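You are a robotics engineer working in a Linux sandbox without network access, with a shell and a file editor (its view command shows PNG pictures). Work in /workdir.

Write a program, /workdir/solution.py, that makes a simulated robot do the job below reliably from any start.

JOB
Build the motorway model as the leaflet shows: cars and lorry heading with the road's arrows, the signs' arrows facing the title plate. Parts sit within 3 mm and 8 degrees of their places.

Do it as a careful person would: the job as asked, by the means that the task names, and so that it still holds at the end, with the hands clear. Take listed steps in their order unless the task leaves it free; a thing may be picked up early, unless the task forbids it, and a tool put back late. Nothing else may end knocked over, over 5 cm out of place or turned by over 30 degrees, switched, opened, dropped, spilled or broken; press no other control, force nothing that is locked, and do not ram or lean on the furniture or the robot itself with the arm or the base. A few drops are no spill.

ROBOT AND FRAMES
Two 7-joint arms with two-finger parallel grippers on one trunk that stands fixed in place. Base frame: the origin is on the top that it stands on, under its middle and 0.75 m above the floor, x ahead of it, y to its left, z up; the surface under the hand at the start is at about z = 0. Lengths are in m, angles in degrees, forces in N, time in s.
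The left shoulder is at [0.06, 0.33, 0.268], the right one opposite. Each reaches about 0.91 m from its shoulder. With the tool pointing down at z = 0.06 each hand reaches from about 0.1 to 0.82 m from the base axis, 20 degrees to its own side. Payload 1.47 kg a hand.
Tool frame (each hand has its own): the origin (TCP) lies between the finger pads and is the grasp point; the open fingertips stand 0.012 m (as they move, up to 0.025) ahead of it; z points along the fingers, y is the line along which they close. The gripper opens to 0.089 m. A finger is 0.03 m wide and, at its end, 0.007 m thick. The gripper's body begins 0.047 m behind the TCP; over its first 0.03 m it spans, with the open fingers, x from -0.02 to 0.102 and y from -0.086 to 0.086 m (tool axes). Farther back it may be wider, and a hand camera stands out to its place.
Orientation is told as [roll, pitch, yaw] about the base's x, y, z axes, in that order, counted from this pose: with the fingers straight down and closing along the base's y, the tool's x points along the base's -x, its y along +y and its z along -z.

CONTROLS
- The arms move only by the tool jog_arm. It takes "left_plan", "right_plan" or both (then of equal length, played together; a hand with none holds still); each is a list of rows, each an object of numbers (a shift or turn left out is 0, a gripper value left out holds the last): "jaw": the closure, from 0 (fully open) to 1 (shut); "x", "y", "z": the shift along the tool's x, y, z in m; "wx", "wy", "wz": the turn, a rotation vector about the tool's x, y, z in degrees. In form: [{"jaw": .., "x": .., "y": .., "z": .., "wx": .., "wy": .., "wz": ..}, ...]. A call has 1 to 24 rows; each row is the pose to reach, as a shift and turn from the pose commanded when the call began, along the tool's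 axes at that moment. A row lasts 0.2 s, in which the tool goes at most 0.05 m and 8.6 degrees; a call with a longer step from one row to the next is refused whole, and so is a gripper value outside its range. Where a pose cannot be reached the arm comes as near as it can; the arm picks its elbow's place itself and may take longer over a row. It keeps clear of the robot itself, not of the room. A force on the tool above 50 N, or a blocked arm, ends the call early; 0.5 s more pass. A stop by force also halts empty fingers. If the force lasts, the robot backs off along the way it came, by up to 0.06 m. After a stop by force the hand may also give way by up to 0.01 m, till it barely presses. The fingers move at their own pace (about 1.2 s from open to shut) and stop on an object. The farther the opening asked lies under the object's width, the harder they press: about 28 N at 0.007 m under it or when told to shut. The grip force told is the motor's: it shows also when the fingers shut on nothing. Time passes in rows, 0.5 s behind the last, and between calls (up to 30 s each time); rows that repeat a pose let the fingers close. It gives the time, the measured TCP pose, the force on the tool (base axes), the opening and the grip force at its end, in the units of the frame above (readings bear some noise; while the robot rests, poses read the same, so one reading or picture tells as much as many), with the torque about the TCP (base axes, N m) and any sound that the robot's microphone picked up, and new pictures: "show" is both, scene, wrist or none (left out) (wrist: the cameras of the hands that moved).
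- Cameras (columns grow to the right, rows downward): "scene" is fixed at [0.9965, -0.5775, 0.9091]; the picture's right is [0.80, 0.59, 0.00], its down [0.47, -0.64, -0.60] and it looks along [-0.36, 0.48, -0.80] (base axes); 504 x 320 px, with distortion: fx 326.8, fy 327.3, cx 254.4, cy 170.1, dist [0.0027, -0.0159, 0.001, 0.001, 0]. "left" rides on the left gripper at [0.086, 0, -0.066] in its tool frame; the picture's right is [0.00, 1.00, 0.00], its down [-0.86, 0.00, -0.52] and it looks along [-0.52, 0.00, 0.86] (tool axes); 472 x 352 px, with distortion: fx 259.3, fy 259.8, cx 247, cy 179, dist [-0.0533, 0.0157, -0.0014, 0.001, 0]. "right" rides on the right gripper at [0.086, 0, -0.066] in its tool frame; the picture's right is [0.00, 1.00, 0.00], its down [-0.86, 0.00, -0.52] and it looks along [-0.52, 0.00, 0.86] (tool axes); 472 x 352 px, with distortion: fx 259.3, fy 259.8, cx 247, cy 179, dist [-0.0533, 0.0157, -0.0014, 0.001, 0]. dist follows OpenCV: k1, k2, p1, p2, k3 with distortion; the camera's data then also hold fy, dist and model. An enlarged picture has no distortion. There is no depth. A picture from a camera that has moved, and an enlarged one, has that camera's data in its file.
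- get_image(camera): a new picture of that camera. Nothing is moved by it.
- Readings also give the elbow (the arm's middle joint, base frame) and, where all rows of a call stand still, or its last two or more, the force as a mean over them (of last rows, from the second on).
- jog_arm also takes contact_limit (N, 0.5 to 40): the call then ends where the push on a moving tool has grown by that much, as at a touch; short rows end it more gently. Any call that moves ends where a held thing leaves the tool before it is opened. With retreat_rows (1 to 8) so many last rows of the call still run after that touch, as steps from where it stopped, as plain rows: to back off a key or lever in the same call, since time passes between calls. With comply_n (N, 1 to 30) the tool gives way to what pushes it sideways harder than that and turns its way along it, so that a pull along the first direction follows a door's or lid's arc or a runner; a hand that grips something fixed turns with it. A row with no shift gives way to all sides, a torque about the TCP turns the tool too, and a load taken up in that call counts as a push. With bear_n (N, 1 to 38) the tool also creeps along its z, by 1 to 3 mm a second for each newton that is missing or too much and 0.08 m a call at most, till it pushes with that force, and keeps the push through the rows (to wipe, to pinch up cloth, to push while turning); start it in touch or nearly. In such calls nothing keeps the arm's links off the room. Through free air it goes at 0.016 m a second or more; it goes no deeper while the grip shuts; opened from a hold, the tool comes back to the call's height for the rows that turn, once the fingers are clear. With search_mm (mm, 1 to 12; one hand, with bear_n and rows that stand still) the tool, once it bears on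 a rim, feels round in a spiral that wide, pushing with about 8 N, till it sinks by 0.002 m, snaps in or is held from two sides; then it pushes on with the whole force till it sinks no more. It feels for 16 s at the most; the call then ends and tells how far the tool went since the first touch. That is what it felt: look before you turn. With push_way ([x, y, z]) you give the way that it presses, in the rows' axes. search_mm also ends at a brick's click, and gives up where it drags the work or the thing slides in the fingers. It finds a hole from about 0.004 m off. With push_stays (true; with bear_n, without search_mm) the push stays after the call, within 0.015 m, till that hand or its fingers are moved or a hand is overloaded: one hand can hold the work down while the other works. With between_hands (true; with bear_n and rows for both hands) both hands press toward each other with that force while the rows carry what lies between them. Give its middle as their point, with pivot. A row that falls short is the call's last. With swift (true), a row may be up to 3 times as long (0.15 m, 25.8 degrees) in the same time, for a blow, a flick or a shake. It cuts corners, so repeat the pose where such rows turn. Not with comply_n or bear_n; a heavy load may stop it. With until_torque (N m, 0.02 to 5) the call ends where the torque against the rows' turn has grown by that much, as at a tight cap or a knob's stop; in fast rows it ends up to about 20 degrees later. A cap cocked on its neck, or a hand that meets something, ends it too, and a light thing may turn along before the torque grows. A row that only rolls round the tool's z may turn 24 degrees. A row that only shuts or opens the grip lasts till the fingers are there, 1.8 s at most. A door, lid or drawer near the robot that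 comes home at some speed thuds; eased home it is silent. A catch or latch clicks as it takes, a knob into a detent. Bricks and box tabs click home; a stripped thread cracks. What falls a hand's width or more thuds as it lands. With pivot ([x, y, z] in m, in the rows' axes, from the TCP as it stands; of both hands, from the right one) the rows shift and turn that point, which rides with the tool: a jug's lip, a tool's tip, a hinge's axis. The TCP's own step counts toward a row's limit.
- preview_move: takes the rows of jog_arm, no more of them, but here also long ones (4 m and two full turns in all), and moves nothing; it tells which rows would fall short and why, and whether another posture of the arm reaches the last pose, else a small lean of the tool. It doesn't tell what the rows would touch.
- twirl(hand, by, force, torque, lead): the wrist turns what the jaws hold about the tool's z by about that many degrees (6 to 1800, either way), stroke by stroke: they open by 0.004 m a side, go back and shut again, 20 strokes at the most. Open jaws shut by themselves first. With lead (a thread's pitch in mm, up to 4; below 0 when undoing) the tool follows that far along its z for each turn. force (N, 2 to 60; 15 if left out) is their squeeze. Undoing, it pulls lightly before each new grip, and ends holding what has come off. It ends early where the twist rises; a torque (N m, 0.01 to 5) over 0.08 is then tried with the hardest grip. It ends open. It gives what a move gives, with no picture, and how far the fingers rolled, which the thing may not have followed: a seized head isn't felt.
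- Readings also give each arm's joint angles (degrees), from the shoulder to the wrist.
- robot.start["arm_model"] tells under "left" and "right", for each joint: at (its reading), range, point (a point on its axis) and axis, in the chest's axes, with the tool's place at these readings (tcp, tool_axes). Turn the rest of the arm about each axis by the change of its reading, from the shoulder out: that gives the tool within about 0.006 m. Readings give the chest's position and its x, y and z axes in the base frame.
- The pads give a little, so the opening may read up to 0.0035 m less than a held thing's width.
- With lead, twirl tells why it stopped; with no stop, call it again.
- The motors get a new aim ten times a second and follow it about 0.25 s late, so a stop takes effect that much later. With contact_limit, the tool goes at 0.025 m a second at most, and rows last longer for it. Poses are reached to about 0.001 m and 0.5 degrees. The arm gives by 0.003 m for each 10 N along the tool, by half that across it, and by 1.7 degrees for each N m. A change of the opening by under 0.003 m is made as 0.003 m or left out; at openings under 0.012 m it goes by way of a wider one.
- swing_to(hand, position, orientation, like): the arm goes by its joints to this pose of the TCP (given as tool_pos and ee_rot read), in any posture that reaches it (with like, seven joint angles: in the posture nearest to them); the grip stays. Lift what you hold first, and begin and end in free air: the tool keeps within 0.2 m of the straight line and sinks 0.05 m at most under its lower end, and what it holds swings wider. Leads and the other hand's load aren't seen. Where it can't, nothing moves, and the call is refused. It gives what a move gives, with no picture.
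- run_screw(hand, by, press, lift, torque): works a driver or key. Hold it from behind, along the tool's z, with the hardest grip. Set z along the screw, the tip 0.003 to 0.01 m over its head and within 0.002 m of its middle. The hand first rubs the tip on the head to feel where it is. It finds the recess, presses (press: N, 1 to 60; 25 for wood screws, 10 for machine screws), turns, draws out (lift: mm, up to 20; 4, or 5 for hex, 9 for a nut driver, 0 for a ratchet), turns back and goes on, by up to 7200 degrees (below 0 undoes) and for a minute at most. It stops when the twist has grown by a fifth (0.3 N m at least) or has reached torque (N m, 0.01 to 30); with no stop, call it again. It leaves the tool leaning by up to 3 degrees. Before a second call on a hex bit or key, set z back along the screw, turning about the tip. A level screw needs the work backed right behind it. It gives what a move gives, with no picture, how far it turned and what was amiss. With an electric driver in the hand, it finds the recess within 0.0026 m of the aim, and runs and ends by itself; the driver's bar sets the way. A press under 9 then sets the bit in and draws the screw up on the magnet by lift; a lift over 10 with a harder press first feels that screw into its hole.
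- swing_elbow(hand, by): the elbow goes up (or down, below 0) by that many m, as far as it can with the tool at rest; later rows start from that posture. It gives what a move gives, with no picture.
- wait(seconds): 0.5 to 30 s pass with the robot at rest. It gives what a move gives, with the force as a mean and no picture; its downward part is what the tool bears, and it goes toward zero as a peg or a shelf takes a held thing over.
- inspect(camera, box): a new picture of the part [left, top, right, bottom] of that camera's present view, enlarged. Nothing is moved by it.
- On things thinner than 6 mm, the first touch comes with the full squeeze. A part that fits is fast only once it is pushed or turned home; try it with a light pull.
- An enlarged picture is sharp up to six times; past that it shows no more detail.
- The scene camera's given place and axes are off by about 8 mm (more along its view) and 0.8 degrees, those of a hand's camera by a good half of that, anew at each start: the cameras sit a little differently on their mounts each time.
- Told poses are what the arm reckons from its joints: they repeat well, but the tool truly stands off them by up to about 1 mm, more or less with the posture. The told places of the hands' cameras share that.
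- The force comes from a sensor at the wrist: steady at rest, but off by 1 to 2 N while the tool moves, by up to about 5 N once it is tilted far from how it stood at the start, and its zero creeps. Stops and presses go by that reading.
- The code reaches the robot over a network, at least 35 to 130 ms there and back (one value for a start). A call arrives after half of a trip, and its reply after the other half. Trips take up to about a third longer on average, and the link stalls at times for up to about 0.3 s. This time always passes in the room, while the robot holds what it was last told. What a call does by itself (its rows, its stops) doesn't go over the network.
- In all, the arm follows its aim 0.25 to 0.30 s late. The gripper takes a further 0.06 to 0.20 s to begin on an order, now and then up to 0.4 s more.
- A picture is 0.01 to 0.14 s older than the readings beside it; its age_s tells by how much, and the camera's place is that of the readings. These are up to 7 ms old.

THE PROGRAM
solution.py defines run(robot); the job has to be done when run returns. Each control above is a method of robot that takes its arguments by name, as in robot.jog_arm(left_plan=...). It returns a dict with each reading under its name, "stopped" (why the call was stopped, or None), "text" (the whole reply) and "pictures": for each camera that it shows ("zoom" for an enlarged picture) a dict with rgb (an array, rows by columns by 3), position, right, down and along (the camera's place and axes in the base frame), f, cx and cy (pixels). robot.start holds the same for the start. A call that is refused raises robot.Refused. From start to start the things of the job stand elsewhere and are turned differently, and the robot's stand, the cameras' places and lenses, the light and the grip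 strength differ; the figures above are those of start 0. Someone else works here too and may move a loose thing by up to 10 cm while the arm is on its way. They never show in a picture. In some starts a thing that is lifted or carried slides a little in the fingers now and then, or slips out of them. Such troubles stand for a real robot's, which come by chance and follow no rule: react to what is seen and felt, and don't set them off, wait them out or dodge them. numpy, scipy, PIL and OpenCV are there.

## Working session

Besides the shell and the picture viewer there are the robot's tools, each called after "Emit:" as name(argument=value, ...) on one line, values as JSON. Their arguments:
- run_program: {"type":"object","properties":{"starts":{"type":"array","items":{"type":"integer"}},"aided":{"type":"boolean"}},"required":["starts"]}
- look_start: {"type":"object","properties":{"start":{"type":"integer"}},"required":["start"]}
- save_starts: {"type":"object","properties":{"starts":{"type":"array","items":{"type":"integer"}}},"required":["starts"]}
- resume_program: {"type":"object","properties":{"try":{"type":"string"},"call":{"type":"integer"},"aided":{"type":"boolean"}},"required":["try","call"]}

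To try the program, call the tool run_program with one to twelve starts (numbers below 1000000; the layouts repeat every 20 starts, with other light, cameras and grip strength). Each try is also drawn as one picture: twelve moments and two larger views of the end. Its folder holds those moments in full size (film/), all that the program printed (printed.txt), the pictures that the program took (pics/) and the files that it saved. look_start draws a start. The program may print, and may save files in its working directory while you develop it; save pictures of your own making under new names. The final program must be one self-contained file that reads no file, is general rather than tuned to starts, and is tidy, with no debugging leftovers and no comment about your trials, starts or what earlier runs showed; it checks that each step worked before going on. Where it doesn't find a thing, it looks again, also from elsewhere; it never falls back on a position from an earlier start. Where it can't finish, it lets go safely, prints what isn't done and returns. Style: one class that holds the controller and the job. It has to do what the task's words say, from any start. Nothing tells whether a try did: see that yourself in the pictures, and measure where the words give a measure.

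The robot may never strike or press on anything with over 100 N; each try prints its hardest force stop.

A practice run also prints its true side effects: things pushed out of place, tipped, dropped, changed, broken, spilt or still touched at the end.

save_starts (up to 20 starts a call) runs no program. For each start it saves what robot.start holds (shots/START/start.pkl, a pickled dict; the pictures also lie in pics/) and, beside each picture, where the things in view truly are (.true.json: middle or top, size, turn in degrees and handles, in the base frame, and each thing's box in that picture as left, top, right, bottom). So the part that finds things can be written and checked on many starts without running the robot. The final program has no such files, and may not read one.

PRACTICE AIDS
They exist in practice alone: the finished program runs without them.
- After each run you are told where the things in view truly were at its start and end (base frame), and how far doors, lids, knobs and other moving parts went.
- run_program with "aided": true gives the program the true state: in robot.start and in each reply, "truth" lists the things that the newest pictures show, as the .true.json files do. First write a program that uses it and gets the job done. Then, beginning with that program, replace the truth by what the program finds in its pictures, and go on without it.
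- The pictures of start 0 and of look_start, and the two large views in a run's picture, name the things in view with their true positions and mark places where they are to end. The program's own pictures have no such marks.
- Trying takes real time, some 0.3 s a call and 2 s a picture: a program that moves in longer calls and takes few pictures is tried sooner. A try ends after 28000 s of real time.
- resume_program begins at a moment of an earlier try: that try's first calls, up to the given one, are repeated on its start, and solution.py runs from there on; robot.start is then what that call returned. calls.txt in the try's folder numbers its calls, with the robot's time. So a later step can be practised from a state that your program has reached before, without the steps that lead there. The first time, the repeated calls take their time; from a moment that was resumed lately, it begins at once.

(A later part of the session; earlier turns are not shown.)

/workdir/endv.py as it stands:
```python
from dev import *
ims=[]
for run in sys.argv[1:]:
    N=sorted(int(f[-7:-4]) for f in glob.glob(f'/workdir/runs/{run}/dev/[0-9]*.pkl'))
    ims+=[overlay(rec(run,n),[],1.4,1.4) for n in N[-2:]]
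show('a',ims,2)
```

Emit:
run_program(starts=[26,43,39,37], aided=false)

```text
start 26: the program ran to its end; ended at 1006 s after 598 calls; force stops 0; side effects: none; picture: runs/015_start26/film.png
truly, at the start (base frame, m): model base middle [0.502, -0.05, 0.018], turned 90.0 degrees; model hedge middle [0.285, 0.263, 0.008], turned -122.0 degrees; model hedge middle [0.458, 0.147, 0.014], turned 103.0 degrees; model hedge middle [0.469, 0.266, 0.014], turned -1.0 degrees; white model car middle [0.689, 0.09, 0.013], turned -47.0 degrees; yellow model car middle [0.675, 0.346, 0.014], turned 152.0 degrees; red model car middle [0.553, 0.407, 0.009], turned -95.0 degrees; model lorry middle [0.408, 0.399, 0.023], turned 17.0 degrees; model container middle [0.566, 0.213, 0.019], turned -7.0 degrees; model tree middle [0.658, 0.274, 0.034], turned -146.0 degrees; model tree middle [0.62, 0.379, 0.034], turned -24.0 degrees; model tree middle [0.543, 0.278, 0.034], turned 20.0 degrees; gantry post middle [0.676, -0.385, 0.044], turned -113.0 degrees; model street lamp middle [0.597, -0.365, 0.051], turned 151.0 degrees; gantry post middle [0.536, -0.401, 0.044], turned 19.0 degrees; model street lamp middle [0.597, -0.44, 0.051], turned 169.0 degrees
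truly, at the end (base frame, m): model base middle [0.503, -0.051, 0.018], turned 90.0 degrees; model hedge middle [0.599, -0.051, 0.03], turned 90.0 degrees; model hedge middle [0.503, -0.051, 0.03], turned 90.0 degrees; model hedge middle [0.407, -0.051, 0.03], turned -90.0 degrees; white model car middle [0.468, -0.119, 0.03], turned -90.0 degrees; yellow model car middle [0.553, -0.119, 0.03], turned -90.0 degrees; red model car middle [0.548, -0.017, 0.03], turned 89.0 degrees; model lorry middle [0.473, 0.017, 0.04], turned 90.0 degrees; model container middle [0.488, 0.017, 0.048], turned -90.0 degrees; model tree middle [0.511, -0.16, 0.05], turned -167.0 degrees; model tree middle [0.573, 0.059, 0.05], turned -66.0 degrees; model tree middle [0.601, -0.161, 0.05], turned 48.0 degrees; gantry post middle [0.404, 0.06, 0.06], turned -90.0 degrees; model street lamp middle [0.597, -0.365, 0.051], turned 151.0 degrees; gantry post middle [0.403, -0.16, 0.06], turned 90.0 degrees; model street lamp middle [0.597, -0.44, 0.051], turned 169.0 degrees
00 0.74 (0.0 -0.3 0.2 | 0.0 0.3 0.1)
 load w49.9 0.71 0.36 (0.1 -0.1 -0.7 | 0.8 -0.2 0.1) dz 0.2
  #532 jog_arm {'contact_limit': 5} z 32.8 F [0.1, -0.6, 0.1] stop: stopped in row 10 (right hand): the force on the tool changed by as much as was asked; the commanded pose now lies on the row's line, as far along as the tool got
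 lowered -0.4 [ 0.4 -0.3]
 let go [ 0.4 -0.3 -0.4]
 recheck p102 0.75 (0.3 0.2 0.6 | -0.2 -0.6 -0.3)
-- call 536 real 1874
t899 p103 plan green sign right cost 127.6 w50 tilt 3>4 STAGE (560.5 -259.8 15.6 | -101.0 0.0 120.0) 0.9s
 recheck p103 0.71 (0.1 -0.0 0.1 | -0.2 0.2 -0.0)
 load w49.9 0.74 0.39 (0.1 -0.2 -0.6 | 0.5 0.4 -0.1) dz 0.4
  #550 jog_arm {'contact_limit': 5} z 32.3 F [0.1, -0.6, 0.7] stop: stopped in row 12 (right hand): the force on the tool changed by as much as was asked; the commanded pose now lies on the row's line, as far along as the tool got
 lowered -0.7 [ 0.2 -0. ]
 let go [ 0.2 -0.  -0.7]
 recheck p105 0.73 (0.1 0.3 0.2 | -0.3 0.1 0.2)
-- call 554 real 1915
t927 p106 plan green sign right cost 145.8 w50 tilt 3>4 STAGE (520.5 -340.6 15.6 | -101.0 0.0 60.0) 0.8s
 recheck p106 0.73 (-0.1 -0.5 0.4 | -0.1 0.8 0.2)
 load w49.9 0.70 0.29 (0.2 -0.2 -0.9 | 0.2 -0.0 0.1) dz 0.3
  #568 jog_arm {'contact_limit': 5} z 32.7 F [-0.2, -0.5, 0.4] stop: stopped in row 11 (right hand): the force on the tool changed by as much as was asked; the commanded pose now lies on the row's line, as far along as the tool got
 lowered -0.6 [ 0.  -0.1]
 let go [ 0.  -0.1 -0.6]
 recheck p108 0.75 (0.1 0.2 0.1 | -0.1 -0.4 -0.4)
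-- call 572 real 1961
t956 p109 plan green sign right cost 163.6 w50 tilt 3>4 STAGE (560.5 -259.8 15.6 | -101.0 0.0 120.0) 0.8s
 recheck p109 0.74 (0.1 0.3 0.0 | 0.1 -0.2 -0.1)
 load w49.9 0.75 0.39 (0.0 -0.3 -0.8 | 0.1 0.3 -0.1) dz 0.4
  #586 jog_arm {'contact_limit': 5} z 32.2 F [0.0, -0.1, 0.6] stop: stopped in row 11 (right hand): the force on the tool changed by as much as was asked; the commanded pose now lies on the row's line, as far along as the tool got
 lowered -0.8 [0.  0.5]
 let go [ 0.   0.5 -0.8]
 recheck p111 0.75 (-0.4 -0.8 0.9 | -0.5 0.5 0.1)
-- call 590 real 2004
t985 p112 plan green sign right cost 113.3 w50 tilt 56>32 STAGE (502.5 -385.4 7.6 | -13.0 0.0 180.0) 0.8s
 recheck p112 0.75 (-0.2 0.5 0.3 | 0.3 0.1 0.2)
Setback: the green sign needs another grip
Giving up: the green sign does not get to its place
Not in place: green sign, orange sign, lamp, lamp
END t 1006 real 2031 pictures 113 setbacks 5

start 43: the program ran to its end; ended at 804 s after 467 calls; force stops 0; side effects: none; picture: runs/015_start43/film.png
truly, at the start (base frame, m): model base middle [0.502, 0.0, 0.018], turned 90.0 degrees; model hedge middle [0.44, 0.357, 0.014], turned -116.0 degrees; model hedge middle [0.365, 0.252, 0.014], turned -98.0 degrees; model hedge middle [0.444, 0.241, 0.014], turned 49.0 degrees; white model car middle [0.603, 0.452, 0.011], turned 79.0 degrees; yellow model car middle [0.58, 0.36, 0.014], turned -97.0 degrees; red model car middle [0.495, 0.367, 0.014], turned 174.0 degrees; model lorry middle [0.282, 0.369, 0.018], turned 16.0 degrees; model container middle [0.679, 0.377, 0.019], turned 71.0 degrees; model tree middle [0.518, 0.245, 0.034], turned -88.0 degrees; model tree middle [0.533, 0.433, 0.034], turned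 90.0 degrees; model tree middle [0.667, 0.157, 0.034], turned -179.0 degrees; gantry post middle [0.585, -0.492, 0.038], turned -117.0 degrees; model street lamp middle [0.597, -0.315, 0.051], turned 151.0 degrees; gantry post middle [0.506, -0.492, 0.009], turned -6.0 degrees; model street lamp middle [0.597, -0.39, 0.051], turned 169.0 degrees
truly, at the end (base frame, m): model base middle [0.503, 0.0, 0.018], turned 90.0 degrees; model hedge middle [0.599, 0.0, 0.03], turned -90.0 degrees; model hedge middle [0.407, 0.0, 0.03], turned -90.0 degrees; model hedge middle [0.503, 0.0, 0.03], turned 90.0 degrees; white model car middle [0.468, -0.068, 0.03], turned -90.0 degrees; yellow model car middle [0.553, -0.068, 0.03], turned -90.0 degrees; red model car middle [0.548, 0.034, 0.03], turned 90.0 degrees; model lorry middle [0.473, 0.068, 0.04], turned 90.0 degrees; model container middle [0.487, 0.068, 0.048], turned 90.0 degrees; model tree middle [0.6, -0.11, 0.05], turned 179.0 degrees; model tree middle [0.573, 0.11, 0.05], turned 29.0 degrees; model tree middle [0.511, -0.11, 0.05], turned 140.0 degrees; gantry post middle [0.403, 0.111, 0.06], turned -90.0 degrees; model street lamp middle [0.455, 0.0, 0.067], turned -90.0 degrees; gantry post middle [0.403, -0.109, 0.06], turned 179.0 degrees; model street lamp middle [0.551, 0.0, 0.067], turned -90.0 degrees
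other 0.59 (-0.3 0.5 -0.6 | 1.1 -0.4 -0.6)
-- call 403 real 1556
  ways 0.42/up1/m0.00 0.42/up1/m0.00 [79, 75, 70, 78]
 recheck p80 0.54 (0.7 -0.9 -0.3 | 0.1 -0.0 0.6)
  ways 0.47/up1/m0.00 0.47/up1/m0.53 [80, 79, 75, 70]
 ident orange sign 1 looks (648.8 -188.4 6.4 | -0.1 -0.0 -122.3)
t707 p81 plan orange sign right cost 1.1 w3 tilt 0>0  0.5s
 recheck p81 0.69 (0.5 -0.4 -0.3 | 0.0 0.0 -0.6)
 load w2.8 0.58 0.55 (-0.5 0.5 0.0 | -0.1 -0.0 0.1) dz 0.0
 base sup 0.90 (0.0 0.3 0.2 | -0.0 0.0 0.0)
  #419 jog_arm {'contact_limit': 5} z 145.7 F [-0.1, -0.1, 0.6] stop: stopped in row 18 (right hand): the force on the tool changed by as much as was asked; the commanded pose now lies on the row's line, as far along as the tool got
 lowered -0.2 [0.5 0.3]
 let go [ 0.5  0.3 -0.2]
 base sup 0.89 (-0.0 0.3 0.0 | -0.0 0.0 -0.0)
 sits orange sign True home 0.60 (0.2 -0.5 0.1 | 0.2 0.0 -0.1) other 0.62 (-2.5 -0.3 8.1 | 0.4 0.1 -0.1)
-- call 423 real 1631
 ident lamp 0 looks (597.1 -316.5 6.0 | 0.0 0.0 147.9)
 ident lamp 0 looks (597.0 -390.2 6.1 | 0.1 0.0 169.7)
t735 p84 plan lamp right cost 1.5 w3 tilt 0>0  2.1s
 recheck p84 0.67 (0.8 -0.5 -0.0 | -0.0 -0.1 2.9)
 load w4.0 0.55 0.49 (0.2 0.4 0.1 | -0.1 0.2 0.2) dz 0.1
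 base sup 0.92 (0.2 -0.8 0.2 | 0.0 -0.0 0.0)
  #436 jog_arm {'contact_limit': 5} z 121.1 F [0.1, -0.1, 0.6] stop: stopped in row 17 (right hand): the force on the tool changed by as much as was asked; the commanded pose now lies on the row's line, as far along as the tool got
 lowered 0.2 [0.6 0.2]
 let go [0.6 0.2 0.2]
 base sup 0.93 (0.3 -0.3 0.2 | 0.0 -0.0 -0.0)
 sits lamp True home 0.51 (0.1 -0.0 0.1 | -0.1 0.0 -0.2) other 0.51 (0.1 -0.0 0.2 | 0.0 0.1 179.8)
-- call 440 real 1673
t762 p87 plan lamp right cost 0.9 w3 tilt 0>0  0.2s
 recheck p87 0.70 (0.4 0.4 -0.1 | -0.1 -0.0 -0.8)
 load w4.0 0.58 0.51 (-0.4 0.1 0.1 | -0.3 0.2 0.1) dz 0.1
 base sup 0.93 (-0.2 0.2 0.2 | -0.0 -0.0 -0.0)
  #454 jog_arm {'contact_limit': 5} z 95.0 F [0.0, -0.4, 0.7] stop: stopped in row 18 (right hand): the force on the tool changed by as much as was asked; the commanded pose now lies on the row's line, as far along as the tool got
 lowered -0.6 [ 0.5 -0.5]
 let go [ 0.5 -0.5 -0.6]
 base sup 0.95 (-0.0 0.2 0.3 | -0.0 0.0 0.1)
 sits lamp True home 0.57 (0.0 0.3 0.1 | -0.1 -0.0 -0.5) other 0.58 (-0.0 0.3 0.3 | -0.1 0.1 179.5)
 base sup 0.94 (0.2 0.3 0.5 | -0.0 -0.0 -0.1)
 base sup 0.93 (-0.5 -0.5 0.1 | 0.0 0.0 -0.0)
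The model is built.
END t 804 real 1744 pictures 92 setbacks 0

start 39: the program ran to its end; ended at 924 s after 547 calls; force stops 0; side effects: none; picture: runs/015_start39/film.png
truly, at the start (base frame, m): model base middle [0.452, -0.05, 0.018], turned 90.0 degrees; model hedge middle [0.393, 0.108, 0.014], turned -80.0 degrees; model hedge middle [0.21, 0.223, 0.008], turned 139.0 degrees; model hedge middle [0.348, 0.267, 0.014], turned -20.0 degrees; white model car middle [0.512, 0.129, 0.014], turned -176.0 degrees; yellow model car middle [0.444, 0.282, 0.014], turned 123.0 degrees; red model car middle [0.504, 0.4, 0.012], turned -121.0 degrees; model lorry middle [0.42, 0.37, 0.024], turned 86.0 degrees; model container middle [0.615, 0.339, 0.019], turned -77.0 degrees; model tree middle [0.513, 0.185, 0.034], turned -107.0 degrees; model tree middle [0.615, 0.279, 0.034], turned 128.0 degrees; model tree middle [0.605, 0.208, 0.034], turned 161.0 degrees; gantry post middle [0.378, -0.219, 0.044], turned 129.0 degrees; model street lamp middle [0.547, -0.365, 0.051], turned 151.0 degrees; gantry post middle [0.484, -0.414, 0.044], turned 72.0 degrees; model street lamp middle [0.547, -0.44, 0.051], turned 169.0 degrees
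truly, at the end (base frame, m): model base middle [0.453, -0.051, 0.018], turned 90.0 degrees; model hedge middle [0.454, -0.051, 0.03], turned -90.0 degrees; model hedge middle [0.55, -0.051, 0.03], turned -90.0 degrees; model hedge middle [0.358, -0.051, 0.03], turned -90.0 degrees; white model car middle [0.419, -0.119, 0.03], turned -90.0 degrees; yellow model car middle [0.504, -0.119, 0.03], turned -90.0 degrees; red model car middle [0.498, -0.017, 0.03], turned 90.0 degrees; model lorry middle [0.424, 0.017, 0.04], turned 90.0 degrees; model container middle [0.438, 0.017, 0.048], turned -90.0 degrees; model tree middle [0.524, 0.059, 0.05], turned -127.0 degrees; model tree middle [0.552, -0.161, 0.05], turned 133.0 degrees; model tree middle [0.462, -0.161, 0.05], turned 139.0 degrees; gantry post middle [0.354, 0.059, 0.06], turned -180.0 degrees; model street lamp middle [0.406, -0.051, 0.067], turned -90.0 degrees; gantry post middle [0.354, -0.161, 0.06], turned 90.0 degrees; model street lamp middle [0.502, -0.051, 0.067], turned -90.0 degrees
0.62/up1/m-1.00 [99, 90, 95, 75]
 recheck p100 0.67 (0.2 -1.5 -0.0 | -2.3 -0.3 0.3)
  ways 0.64/up1/m0.42 0.64/up1/m-1.00 [100, 99, 90, 95]
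 ident orange sign 2 looks (627.8 -350.0 6.6 | 2.2 0.2 69.8)
t822 p101 plan orange sign right cost 1.9 w3 tilt 2>0  0.5s
 recheck p101 0.74 (-0.3 -0.3 -0.4 | -2.0 -0.2 0.1)
 load w2.6 0.64 0.62 (-0.3 -0.1 -0.1 | -0.2 0.1 -0.1) dz -0.1
 base sup 0.93 (-0.7 0.1 -0.1 | 0.0 0.1 0.0)
  #497 jog_arm {'contact_limit': 5} z 145.6 F [-0.1, 0.2, 0.6] stop: stopped in row 18 (right hand): the force on the tool changed by as much as was asked; the commanded pose now lies on the row's line, as far along as the tool got
 lowered -0.2 [1.1 0.1]
 let go [ 1.1  0.1 -0.2]
 base sup 0.91 (0.4 -0.2 -0.1 | 0.0 0.1 0.0)
 sits orange sign True home 0.69 (-0.2 0.1 -0.1 | 0.2 0.0 0.2) other 0.72 (-0.7 0.3 0.3 | -1.1 0.9 -179.7)
-- call 501 real 1795
 ident lamp 0 looks (545.7 -365.1 6.6 | 0.1 -0.3 151.1)
 ident lamp 0 looks (545.9 -440.1 6.2 | -0.0 0.1 -11.0)
t850 p104 plan lamp right cost 1.6 w3 tilt 0>0  1.7s
 recheck p104 0.69 (-0.3 -0.2 -0.5 | -0.2 0.2 0.0)
 load w4.0 0.61 0.60 (-0.4 0.1 -0.1 | 0.2 0.1 -0.1) dz -0.1
 base sup 0.95 (0.4 -0.0 0.2 | 0.1 -0.0 0.0)
  #514 jog_arm {'contact_limit': 5} z 121.0 F [0.0, 0.3, 0.8] stop: stopped in row 17 (right hand): the force on the tool changed by as much as was asked; the commanded pose now lies on the row's line, as far along as the tool got
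 lowered -0.1 [ 0.2 -0.1]
 let go [ 0.2 -0.1 -0.1]
 base sup 0.95 (-0.2 -0.1 0.4 | 0.0 -0.0 -0.0)
 sits lamp True home 0.63 (0.0 0.1 0.0 | 0.1 -0.0 -0.0) other 0.63 (0.0 0.2 0.0 | -0.1 -0.1 180.0)
-- call 518 real 1833
t877 p107 plan lamp right cost 1.0 w3 tilt 0>0  0.2s
 recheck p107 0.71 (-0.1 -0.3 -0.2 | 0.0 -0.0 0.0)
 load w4.0 0.54 0.36 (-0.3 0.2 0.3 | 0.1 0.5 -0.0) dz 0.3
 base sup 0.95 (-0.0 0.3 0.1 | -0.0 0.0 0.0)
  #532 jog_arm {'contact_limit': 5} z 99.0 F [-0.1, -0.7, -0.1] stop: stopped in row 14 (right hand): the force on the tool changed by as much as was asked; the commanded pose now lies on the row's line, as far along as the tool got
 lowered 3.8 [ 0.4 -0.9]
  #533 jog_arm {'bear_n': 9.0} z 92.9 F [-2.6, -4.0, 9.5] stop: None
 let go [ 0.7 -0.4 -2.3]
 base sup 0.95 (0.2 -0.1 0.3 | 0.0 0.0 0.0)
 sits lamp True home 0.62 (0.2 -0.2 -0.0 | 0.1 0.1 0.1) other 0.63 (0.3 -0.2 0.3 | 0.1 0.2 0.1)
 base sup 0.92 (-0.4 0.4 0.1 | -0.0 0.0 -0.0)
 base sup 0.95 (0.5 -0.8 0.1 | 0.0 0.0 -0.0)
The model is built.
END t 924 real 1905 pictures 112 setbacks 8

start 37: the program ran to its end; ended at 836 s after 499 calls; force stops 0; side effects: none; picture: runs/015_start37/film.png
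truly, at the start (base frame, m): model base middle [0.502, -0.3, 0.018], turned 90.0 degrees; model hedge middle [0.428, 0.034, 0.014], turned -66.0 degrees; model hedge middle [0.266, -0.03, 0.008], turned 123.0 degrees; model hedge middle [0.446, -0.129, 0.014], turned 10.0 degrees; white model car middle [0.522, 0.059, 0.014], turned 18.0 degrees; yellow model car middle [0.69, -0.172, 0.013], turned 123.0 degrees; red model car middle [0.537, -0.14, 0.014], turned 91.0 degrees; model lorry middle [0.377, 0.156, 0.021], turned 82.0 degrees; model container middle [0.689, -0.048, 0.018], turned 148.0 degrees; model tree middle [0.659, 0.09, 0.034], turned 7.0 degrees; model tree middle [0.494, -0.047, 0.034], turned 176.0 degrees; model tree middle [0.604, 0.081, 0.034], turned 91.0 degrees; gantry post middle [0.567, -0.783, 0.038], turned 9.0 degrees; model street lamp middle [0.597, -0.615, 0.051], turned 151.0 degrees; gantry post middle [0.597, -0.55, 0.044], turned 98.0 degrees; model street lamp middle [0.597, -0.69, 0.051], turned 169.0 degrees
truly, at the end (base frame, m): model base middle [0.503, -0.3, 0.018], turned 90.0 degrees; model hedge middle [0.407, -0.3, 0.03], turned -90.0 degrees; model hedge middle [0.599, -0.3, 0.03], turned 90.0 degrees; model hedge middle [0.503, -0.3, 0.03], turned -90.0 degrees; white model car middle [0.468, -0.368, 0.03], turned -90.0 degrees; yellow model car middle [0.553, -0.368, 0.03], turned -90.0 degrees; red model car middle [0.548, -0.266, 0.03], turned 90.0 degrees; model lorry middle [0.473, -0.232, 0.04], turned 90.0 degrees; model container middle [0.487, -0.231, 0.048], turned -90.0 degrees; model tree middle [0.573, -0.19, 0.05], turned -53.0 degrees; model tree middle [0.511, -0.41, 0.05], turned 107.0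 degrees; model tree middle [0.601, -0.41, 0.05], turned 4.0 degrees; gantry post middle [0.403, -0.41, 0.06], turned -90.0 degrees; model street lamp middle [0.455, -0.3, 0.067], turned -90.0 degrees; gantry post middle [0.403, -0.19, 0.06], turned -180.0 degrees; model street lamp middle [0.551, -0.3, 0.067], turned -90.0 degrees
-0.3 0.4 | 0.0 -0.0 -0.0)
 sits green sign True home 0.63 (0.2 -0.4 -0.1 | -0.0 0.0 -0.0) other 0.63 (0.4 -1.2 -0.0 | -0.9 -0.8 -0.3)
-- call 439 real 1630
  ways 0.59/up1/m0.44 0.59/up1/m-1.00 [85, 84, 64, 63]
 ident orange sign 0 looks (454.4 -529.0 6.8 | 2.3 0.1 83.5)
t742 p93 plan orange sign right cost 0.5 w3 tilt 2>0  0.3s
 recheck p93 0.69 (-0.4 -0.7 -0.8 | -2.2 -0.1 -1.0)
 load w2.8 0.62 0.47 (-0.1 -0.2 0.0 | 0.1 -0.1 -0.1) dz 0.0
 base sup 0.84 (-0.1 0.3 0.1 | 0.1 -0.0 0.1)
  #452 jog_arm {'contact_limit': 5} z 143.2 F [-0.1, 0.2, 1.1] stop: stopped in row 18 (right hand): the force on the tool changed by as much as was asked; the commanded pose now lies on the row's line, as far along as the tool got
 lowered -0.5 [ 0.3 -0.1]
 let go [ 0.3 -0.1 -0.5]
 base sup 0.84 (0.1 -0.0 0.0 | 0.0 -0.0 -0.0)
 sits orange sign True home 0.64 (0.1 -0.1 -0.0 | 0.2 0.0 0.1) other 0.61 (-0.3 -0.1 10.4 | 0.2 0.4 0.2)
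-- call 456 real 1669
 ident lamp 0 looks (596.7 -614.2 5.8 | -0.0 -0.2 151.3)
 ident lamp 0 looks (596.9 -688.8 6.1 | -0.1 -0.2 168.4)
t770 p96 plan lamp right cost 1.5 w3 tilt 0>0  1.2s
 recheck p96 0.69 (-0.1 0.1 0.2 | -0.1 0.2 -0.3)
 load w4.0 0.58 0.58 (-0.6 0.2 -0.2 | 0.1 0.0 -0.1) dz -0.2
 base sup 0.95 (0.2 -0.5 0.2 | 0.0 -0.1 -0.1)
  #469 jog_arm {'contact_limit': 5} z 121.6 F [0.1, 0.4, 0.7] stop: stopped in row 17 (right hand): the force on the tool changed by as much as was asked; the commanded pose now lies on the row's line, as far along as the tool got
 lowered 0.3 [ 0.5 -0. ]
 let go [ 0.5 -0.   0.3]
 base sup 0.96 (-0.2 -0.1 0.3 | 0.1 -0.0 0.0)
 sits lamp True home 0.60 (0.1 -0.2 0.1 | 0.1 0.1 0.4) other 0.61 (0.1 -0.3 0.2 | -0.1 0.1 -179.6)
-- call 473 real 1710
t796 p99 plan lamp right cost 1.0 w3 tilt 14>15  0.3s
 recheck p99 0.76 (-0.2 0.6 -0.1 | -0.0 0.2 0.6)
 load w4.0 0.55 0.61 (0.0 0.2 0.0 | 0.0 0.0 -0.0) dz 0.0
 base sup 0.96 (0.3 0.2 0.3 | -0.0 -0.0 -0.0)
  #487 jog_arm {'contact_limit': 5} z 92.7 F [-0.8, 0.4, 1.2] stop: stopped in row 18 (right hand): the force on the tool changed by as much as was asked; the commanded pose now lies on the row's line, as far along as the tool got
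 lowered -0.2 [-0.1 -0.3]
 let go [-0.1 -0.3 -0.2]
 base sup 0.95 (-0.1 -0.2 0.6 | -0.0 -0.0 0.0)
 sits lamp True home 0.60 (-0.1 0.3 0.0 | -0.1 -0.1 0.1) other 0.62 (1.3 0.5 7.7 | 0.0 -1.8 0.3)
 base sup 0.95 (-0.0 0.5 0.1 | 0.0 -0.0 -0.0)
 base sup 0.93 (0.3 -0.8 0.5 | 0.0 -0.0 0.1)
The model is built.
END t 836 real 1795 pictures 104 setbacks 1
```

```bash
cd /workdir; for r in runs/015_*; do echo "== $r"; grep -E "Setback|Giving|does not sit|left its" $r/printed.txt | cut -c1-150; grep -E "TEXT|REFUSED" $r/dev_calls.txt | cut -c1-220 | sort | uniq -c | sort -rn | head -8; done; python3 endv.py 015_start43 015_start39 015_start37; awk '/ident blue sign/{f=1} f' runs/015_start26/printed.txt | cut -c1-170 | head -130
```

```text
== runs/015_start26
Setback: the green sign needs another grip
Setback: the green sign needs another grip
Setback: the green sign needs another grip
Setback: the green sign needs another grip
Setback: the green sign needs another grip
Giving up: the green sign does not get to its place
      5      TEXT stopped in row 18 (left hand): the force on the tool changed by as much as was asked; the commanded pose now lies on the row's line, as far along as the tool got
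      5      TEXT stopped in row 17 (left hand): the force on the tool changed by as much as was asked; the commanded pose now lies on the row's line, as far along as the tool got
      5      TEXT stopped in row 11 (right hand): the force on the tool changed by as much as was asked; the commanded pose now lies on the row's line, as far along as the tool got
      3      TEXT stopped in row 10 (right hand): the force on the tool changed by as much as was asked; the commanded pose now lies on the row's line, as far along as the tool got
      2      TEXT stopped in row 18 (right hand): the force on the tool changed by as much as was asked; the commanded pose now lies on the row's line, as far along as the tool got
      1      TEXT stopped in row 20 (right hand): the force on the tool changed by as much as was asked; the commanded pose now lies on the row's line, as far along as the tool got
      1      TEXT stopped in row 16 (right hand): the force on the tool changed by as much as was asked; the commanded pose now lies on the row's line, as far along as the tool got
      1      TEXT stopped in row 13 (left hand): the force on the tool changed by as much as was asked; the commanded pose now lies on the row's line, as far along as the tool got
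== runs/015_start37
Setback: the hedge is not to be seen where it was
      8      TEXT stopped in row 17 (right hand): the force on the tool changed by as much as was asked; the commanded pose now lies on the row's line, as far along as the tool got
      7      TEXT stopped in row 18 (right hand): the force on the tool changed by as much as was asked; the commanded pose now lies on the row's line, as far along as the tool got
      2      TEXT stopped in row 16 (right hand): the force on the tool changed by as much as was asked; the commanded pose now lies on the row's line, as far along as the tool got
      1      TEXT stopped in row 20 (right hand): the force on the tool changed by as much as was asked; the commanded pose now lies on the row's line, as far along as the tool got
      1      TEXT stopped in row 13 (right hand): the force on the tool changed by as much as was asked; the commanded pose now lies on the row's line, as far along as the tool got
== runs/015_start39
Setback: no pose to go to
Setback: no pose to go to
Setback: no pose to go to
Setback: the hedge does not lie as it did
Setback: the hedge has slid too far in the fingers
Setback: no way to bring the hedge
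Setback: the container has slipped out of the fingers
Setback: the beam needs another grip
      4      TEXT stopped in row 18 (left hand): the force on the tool changed by as much as was asked; the commanded pose now lies on the row's line, as far along as the tool got
      3      TEXT stopped in row 17 (right hand): the force on the tool changed by as much as was asked; the commanded pose now lies on the row's line, as far along as the tool got
      3      TEXT stopped in row 17 (left hand): the force on the tool changed by as much as was asked; the commanded pose now lies on the row's line, as far along as the tool got
      2      TEXT stopped in row 18 (right hand): the force on the tool changed by as much as was asked; the commanded pose now lies on the row's line, as far along as the tool got
      2      TEXT stopped in row 16 (left hand): the force on the tool changed by as much as was asked; the commanded pose now lies on the row's line, as far along as the tool got
      2      TEXT stopped in row 13 (left hand): the force on the tool changed by as much as was asked; the commanded pose now lies on the row's line, as far along as the tool got
      1      TEXT stopped in row 5 (left hand): the held thing left the tool; the commanded pose is now the measured one
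      1      TEXT stopped in row 20 (right hand): the force on the tool changed by as much as was asked; the commanded pose now lies on the row's line, as far along as the tool got
== runs/015_start43
      5      TEXT stopped in row 17 (left hand): the force on the tool changed by as much as was asked; the commanded pose now lies on the row's line, as far along as the tool got
      4      TEXT stopped in row 18 (left hand): the force on the tool changed by as much as was asked; the commanded pose now lies on the row's line, as far along as the tool got
      3      TEXT stopped in row 18 (right hand): the force on the tool changed by as much as was asked; the commanded pose now lies on the row's line, as far along as the tool got
      3      TEXT stopped in row 17 (right hand): the force on the tool changed by as much as was asked; the commanded pose now lies on the row's line, as far along as the tool got
      3      TEXT stopped in row 11 (right hand): the force on the tool changed by as much as was asked; the commanded pose now lies on the row's line, as far along as the tool got
      1      TEXT stopped in row 20 (right hand): the force on the tool changed by as much as was asked; the commanded pose now lies on the row's line, as far along as the tool got
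      1      TEXT stopped in row 15 (left hand): the force on the tool changed by as much as was asked; the commanded pose now lies on the row's line, as far along as the tool got
      1      TEXT stopped in row 13 (left hand): the force on the tool changed by as much as was asked; the commanded pose now lies on the row's line, as far along as the tool got
 ident blue sign 1 looks (492.4 -338.2 6.4 | 0.1 0.0 84.1)
t641 p77 plan blue sign right cost 0.5 w3 tilt 0>0  0.7s
 recheck p77 0.73 (-0.2 -0.1 -0.3 | 0.1 -0.0 -0.6)
 load w2.8 0.60 0.50 (0.3 -0.1 -0.1 | -0.2 0.0 -0.0) dz -0.1
 base sup 0.93 (0.3 -0.3 0.1 | 0.0 -0.0 0.1)
  #394 jog_arm {'contact_limit': 5} z 143.8 F [0.4, -0.4, 0.5] stop: stopped in row 18 (right hand): the force on the tool changed by as much as was asked; the commanded 
 lowered 0.1 [-0.   0.5]
 let go [-0.   0.5  0.1]
 base sup 0.92 (-0.1 0.0 0.3 | 0.0 -0.0 0.0)
 sits blue sign True home 0.72 (0.4 0.1 -0.2 | 0.4 0.0 -0.3) other 0.72 (0.8 0.3 0.0 | 0.8 -0.8 -0.3)
-- call 398 real 1517
  ways 0.49/up0/m0.00 0.49/up0/m0.00 [77, 62, 61]
 recheck p80 0.77 (0.3 -1.2 -1.5 | 2.1 -0.9 -0.5)
  ways 0.56/up0/m0.00 0.56/up0/m0.83 [80, 77, 62, 61]
 ident green sign 1 looks (561.2 -498.8 10.7 | -100.5 0.6 -169.1)
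t674 p81 plan green sign right cost 20.7 w50 tilt 19>19 STAGE (523.3 -330.2 15.6 | -101.0 0.0 90.0) 0.9s
 recheck p81 0.76 (-0.3 0.9 0.9 | 0.6 0.2 -0.3)
 load w49.9 0.67 0.32 (-0.2 -0.2 0.3 | -0.2 0.1 0.5) dz 0.2
  #415 jog_arm {'contact_limit': 5} z 35.1 F [0.3, -0.4, 0.6] stop: stopped in row 10 (right hand): the force on the tool changed by as much as was asked; the commanded p
 lowered 0.3 [0.3 0.1]
 let go [0.3 0.1 0.3]
 recheck p83 0.51 (-0.1 0.3 0.2 | 1.4 0.3 0.2)
-- call 419 real 1590
t704 p84 plan green sign right cost 16.0 w50 tilt 54>45  0.1s
 recheck p84 0.75 (0.2 1.4 -1.0 | -2.0 -0.0 0.0)
Setback: the green sign needs another grip
-- call 424 real 1607
t716 p85 plan green sign right cost 38.7 w50 tilt 3>4 STAGE (552.9 -252.2 15.6 | -101.0 -0.0 150.0) 0.9s
 recheck p85 0.68 (-0.2 -0.5 1.8 | 3.2 -0.5 0.2)
 load w49.9 0.72 0.17 (-0.1 -0.3 -0.5 | -0.5 0.1 -0.0) dz 0.4
  #438 jog_arm {'contact_limit': 5} z 33.2 F [0.2, -0.3, 0.4] stop: stopped in row 10 (right hand): the force on the tool changed by as much as was asked; the commanded p
 lowered 0.4 [-0.1 -0.3]
 let go [-0.1 -0.3  0.4]
 recheck p87 0.73 (-0.0 0.4 -1.0 | 0.1 0.3 -0.3)
-- call 442 real 1650
t743 p88 plan green sign right cost 17.4 w50 tilt 55>45  0.0s
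 recheck p88 0.73 (-0.0 0.8 -0.3 | -0.6 0.2 0.3)
Setback: the green sign needs another grip
-- call 447 real 1665
t752 p89 plan green sign right cost 55.1 w50 tilt 3>4 STAGE (563.3 -270.2 15.6 | -101.0 0.0 90.0) 0.8s
 recheck p89 0.77 (0.1 -1.1 0.5 | 2.2 -0.3 0.1)
 load w49.9 0.57 0.56 (-0.2 0.2 -0.3 | -0.0 -0.3 -0.2) dz -0.2
  #461 jog_arm {'contact_limit': 5} z 34.3 F [0.0, -0.3, 0.5] stop: stopped in row 11 (right hand): the force on the tool changed by as much as was asked; the commanded p
 lowered 0.6 [0.4 0.2]
 let go [0.4 0.2 0.6]
 recheck p91 0.75 (0.1 0.9 0.2 | -0.1 0.4 0.2)
-- call 465 real 1703
t778 p92 plan green sign left cost 55.1 w50 tilt 40>47 STAGE (406.6 152.2 7.6 | -13.0 0.0 120.0) 1.0s
 recheck p92 0.76 (-0.1 0.7 -2.4 | 0.3 0.2 0.1)
Setback: the green sign needs another grip
-- call 474 real 1735
t798 p93 plan green sign right cost 75.1 w50 tilt 10>10 STAGE (523.3 -390.2 15.6 | -101.0 0.0 90.0) 1.0s
 recheck p93 0.65 (-0.0 -0.8 2.8 | -0.6 -0.5 -0.2)
 load w49.9 0.46 0.47 (-0.1 -0.2 -0.0 | 0.6 -0.1 -0.1) dz 0.2
  #491 jog_arm {'contact_limit': 5} z 33.3 F [0.0, -0.1, 0.7] stop: stopped in row 11 (right hand): the force on the tool changed by as much as was asked; the commanded p
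 lowered -0.9 [-0.2 -0.1]
 let go [-0.2 -0.1 -0.9]
 recheck p95 0.73 (-0.4 -0.1 0.0 | 2.9 0.7 -0.3)
-- call 495 real 1787
t833 p96 plan green sign right cost 19.4 w50 tilt 52>45  0.0s
 recheck p96 0.75 (0.1 0.6 -1.9 | -3.8 -0.3 0.5)
Setback: the green sign needs another grip
-- call 500 real 1795
t842 p97 plan green sign right cost 93.0 w50 tilt 3>4 STAGE (560.5 -259.8 15.6 | -101.0 0.0 120.0) 0.8s
 recheck p97 0.69 (0.4 -1.3 0.8 | 0.2 -0.6 -0.2)
 load w49.9 0.60 0.44 (0.2 -0.4 -0.2 | -0.6 0.2 -0.0) dz 0.4
  #514 jog_arm {'contact_limit': 5} z 33.2 F [-0.2, -0.2, 0.8] stop: stopped in row 11 (right hand): the force on the tool changed by as much as was asked; the commanded 
 lowered 0.2 [0.  0.3]
 let go [0.  0.3 0.2]
 recheck p99 0.72 (-0.1 1.6 -1.2 | -0.3 -0.0 -0.3)
-- call 518 real 1831
t869 p100 plan green sign right cost 109.9 w50 tilt 3>4 STAGE (520.5 -340.6 15.6 | -101.0 0.0 60.0) 0.8s
 recheck p100 0.74 (0.0 -0.3 0.2 | 0.0 0.3 0.1)
 load w49.9 0.71 0.36 (0.1 -0.1 -0.7 | 0.8 -0.2 0.1) dz 0.2
  #532 jog_arm {'contact_limit': 5} z 32.8 F [0.1, -0.6, 0.1] stop: stopped in row 10 (right hand): the force on the tool changed by as much as was asked; the commanded p
 lowered -0.4 [ 0.4 -0.3]
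 let go [ 0.4 -0.3 -0.4]
 recheck p102 0.75 (0.3 0.2 0.6 | -0.2 -0.6 -0.3)
-- call 536 real 1874
t899 p103 plan green sign right cost 127.6 w50 tilt 3>4 STAGE (560.5 -259.8 15.6 | -101.0 0.0 120.0) 0.9s
 recheck p103 0.71 (0.1 -0.0 0.1 | -0.2 0.2 -0.0)
 load w49.9 0.74 0.39 (0.1 -0.2 -0.6 | 0.5 0.4 -0.1) dz 0.4
  #550 jog_arm {'contact_limit': 5} z 32.3 F [0.1, -0.6, 0.7] stop: stopped in row 12 (right hand): the force on the tool changed by as much as was asked; the commanded p
 lowered -0.7 [ 0.2 -0. ]
 let go [ 0.2 -0.  -0.7]
 recheck p105 0.73 (0.1 0.3 0.2 | -0.3 0.1 0.2)
-- call 554 real 1915
t927 p106 plan green sign right cost 145.8 w50 tilt 3>4 STAGE (520.5 -340.6 15.6 | -101.0 0.0 60.0) 0.8s
 recheck p106 0.73 (-0.1 -0.5 0.4 | -0.1 0.8 0.2)
 load w49.9 0.70 0.29 (0.2 -0.2 -0.9 | 0.2 -0.0 0.1) dz 0.3
  #568 jog_arm {'contact_limit': 5} z 32.7 F [-0.2, -0.5, 0.4] stop: stopped in row 11 (right hand): the force on the tool changed by as much as was asked; the commanded 
 lowered -0.6 [ 0.  -0.1]
 let go [ 0.  -0.1 -0.6]
 recheck p108 0.75 (0.1 0.2 0.1 | -0.1 -0.4 -0.4)
-- call 572 real 1961
t956 p109 plan green sign right cost 163.6 w50 tilt 3>4 STAGE (560.5 -259.8 15.6 | -101.0 0.0 120.0) 0.8s
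 recheck p109 0.74 (0.1 0.3 0.0 | 0.1 -0.2 -0.1)
 load w49.9 0.75 0.39 (0.0 -0.3 -0.8 | 0.1 0.3 -0.1) dz 0.4
  #586 jog_arm {'contact_limit': 5} z 32.2 F [0.0, -0.1, 0.6] stop: stopped in row 11 (right hand): the force on the tool changed by as much as was asked; the commanded p
 lowered -0.8 [0.  0.5]
 let go [ 0.   0.5 -0.8]
 recheck p111 0.75 (-0.4 -0.8 0.9 | -0.5 0.5 0.1)
-- call 590 real 2004
t985 p112 plan green sign right cost 113.3 w50 tilt 56>32 STAGE (502.5 -385.4 7.6 | -13.0 0.0 180.0) 0.8s
 recheck p112 0.75 (-0.2 0.5 0.3 | 0.3 0.1 0.2)
Setback: the green sign needs another grip
Giving up: the green sign does not get to its place
Not in place: green sign, orange sign, lamp, lamp
END t 1006 real 2031 pictures 113 setbacks 5
```

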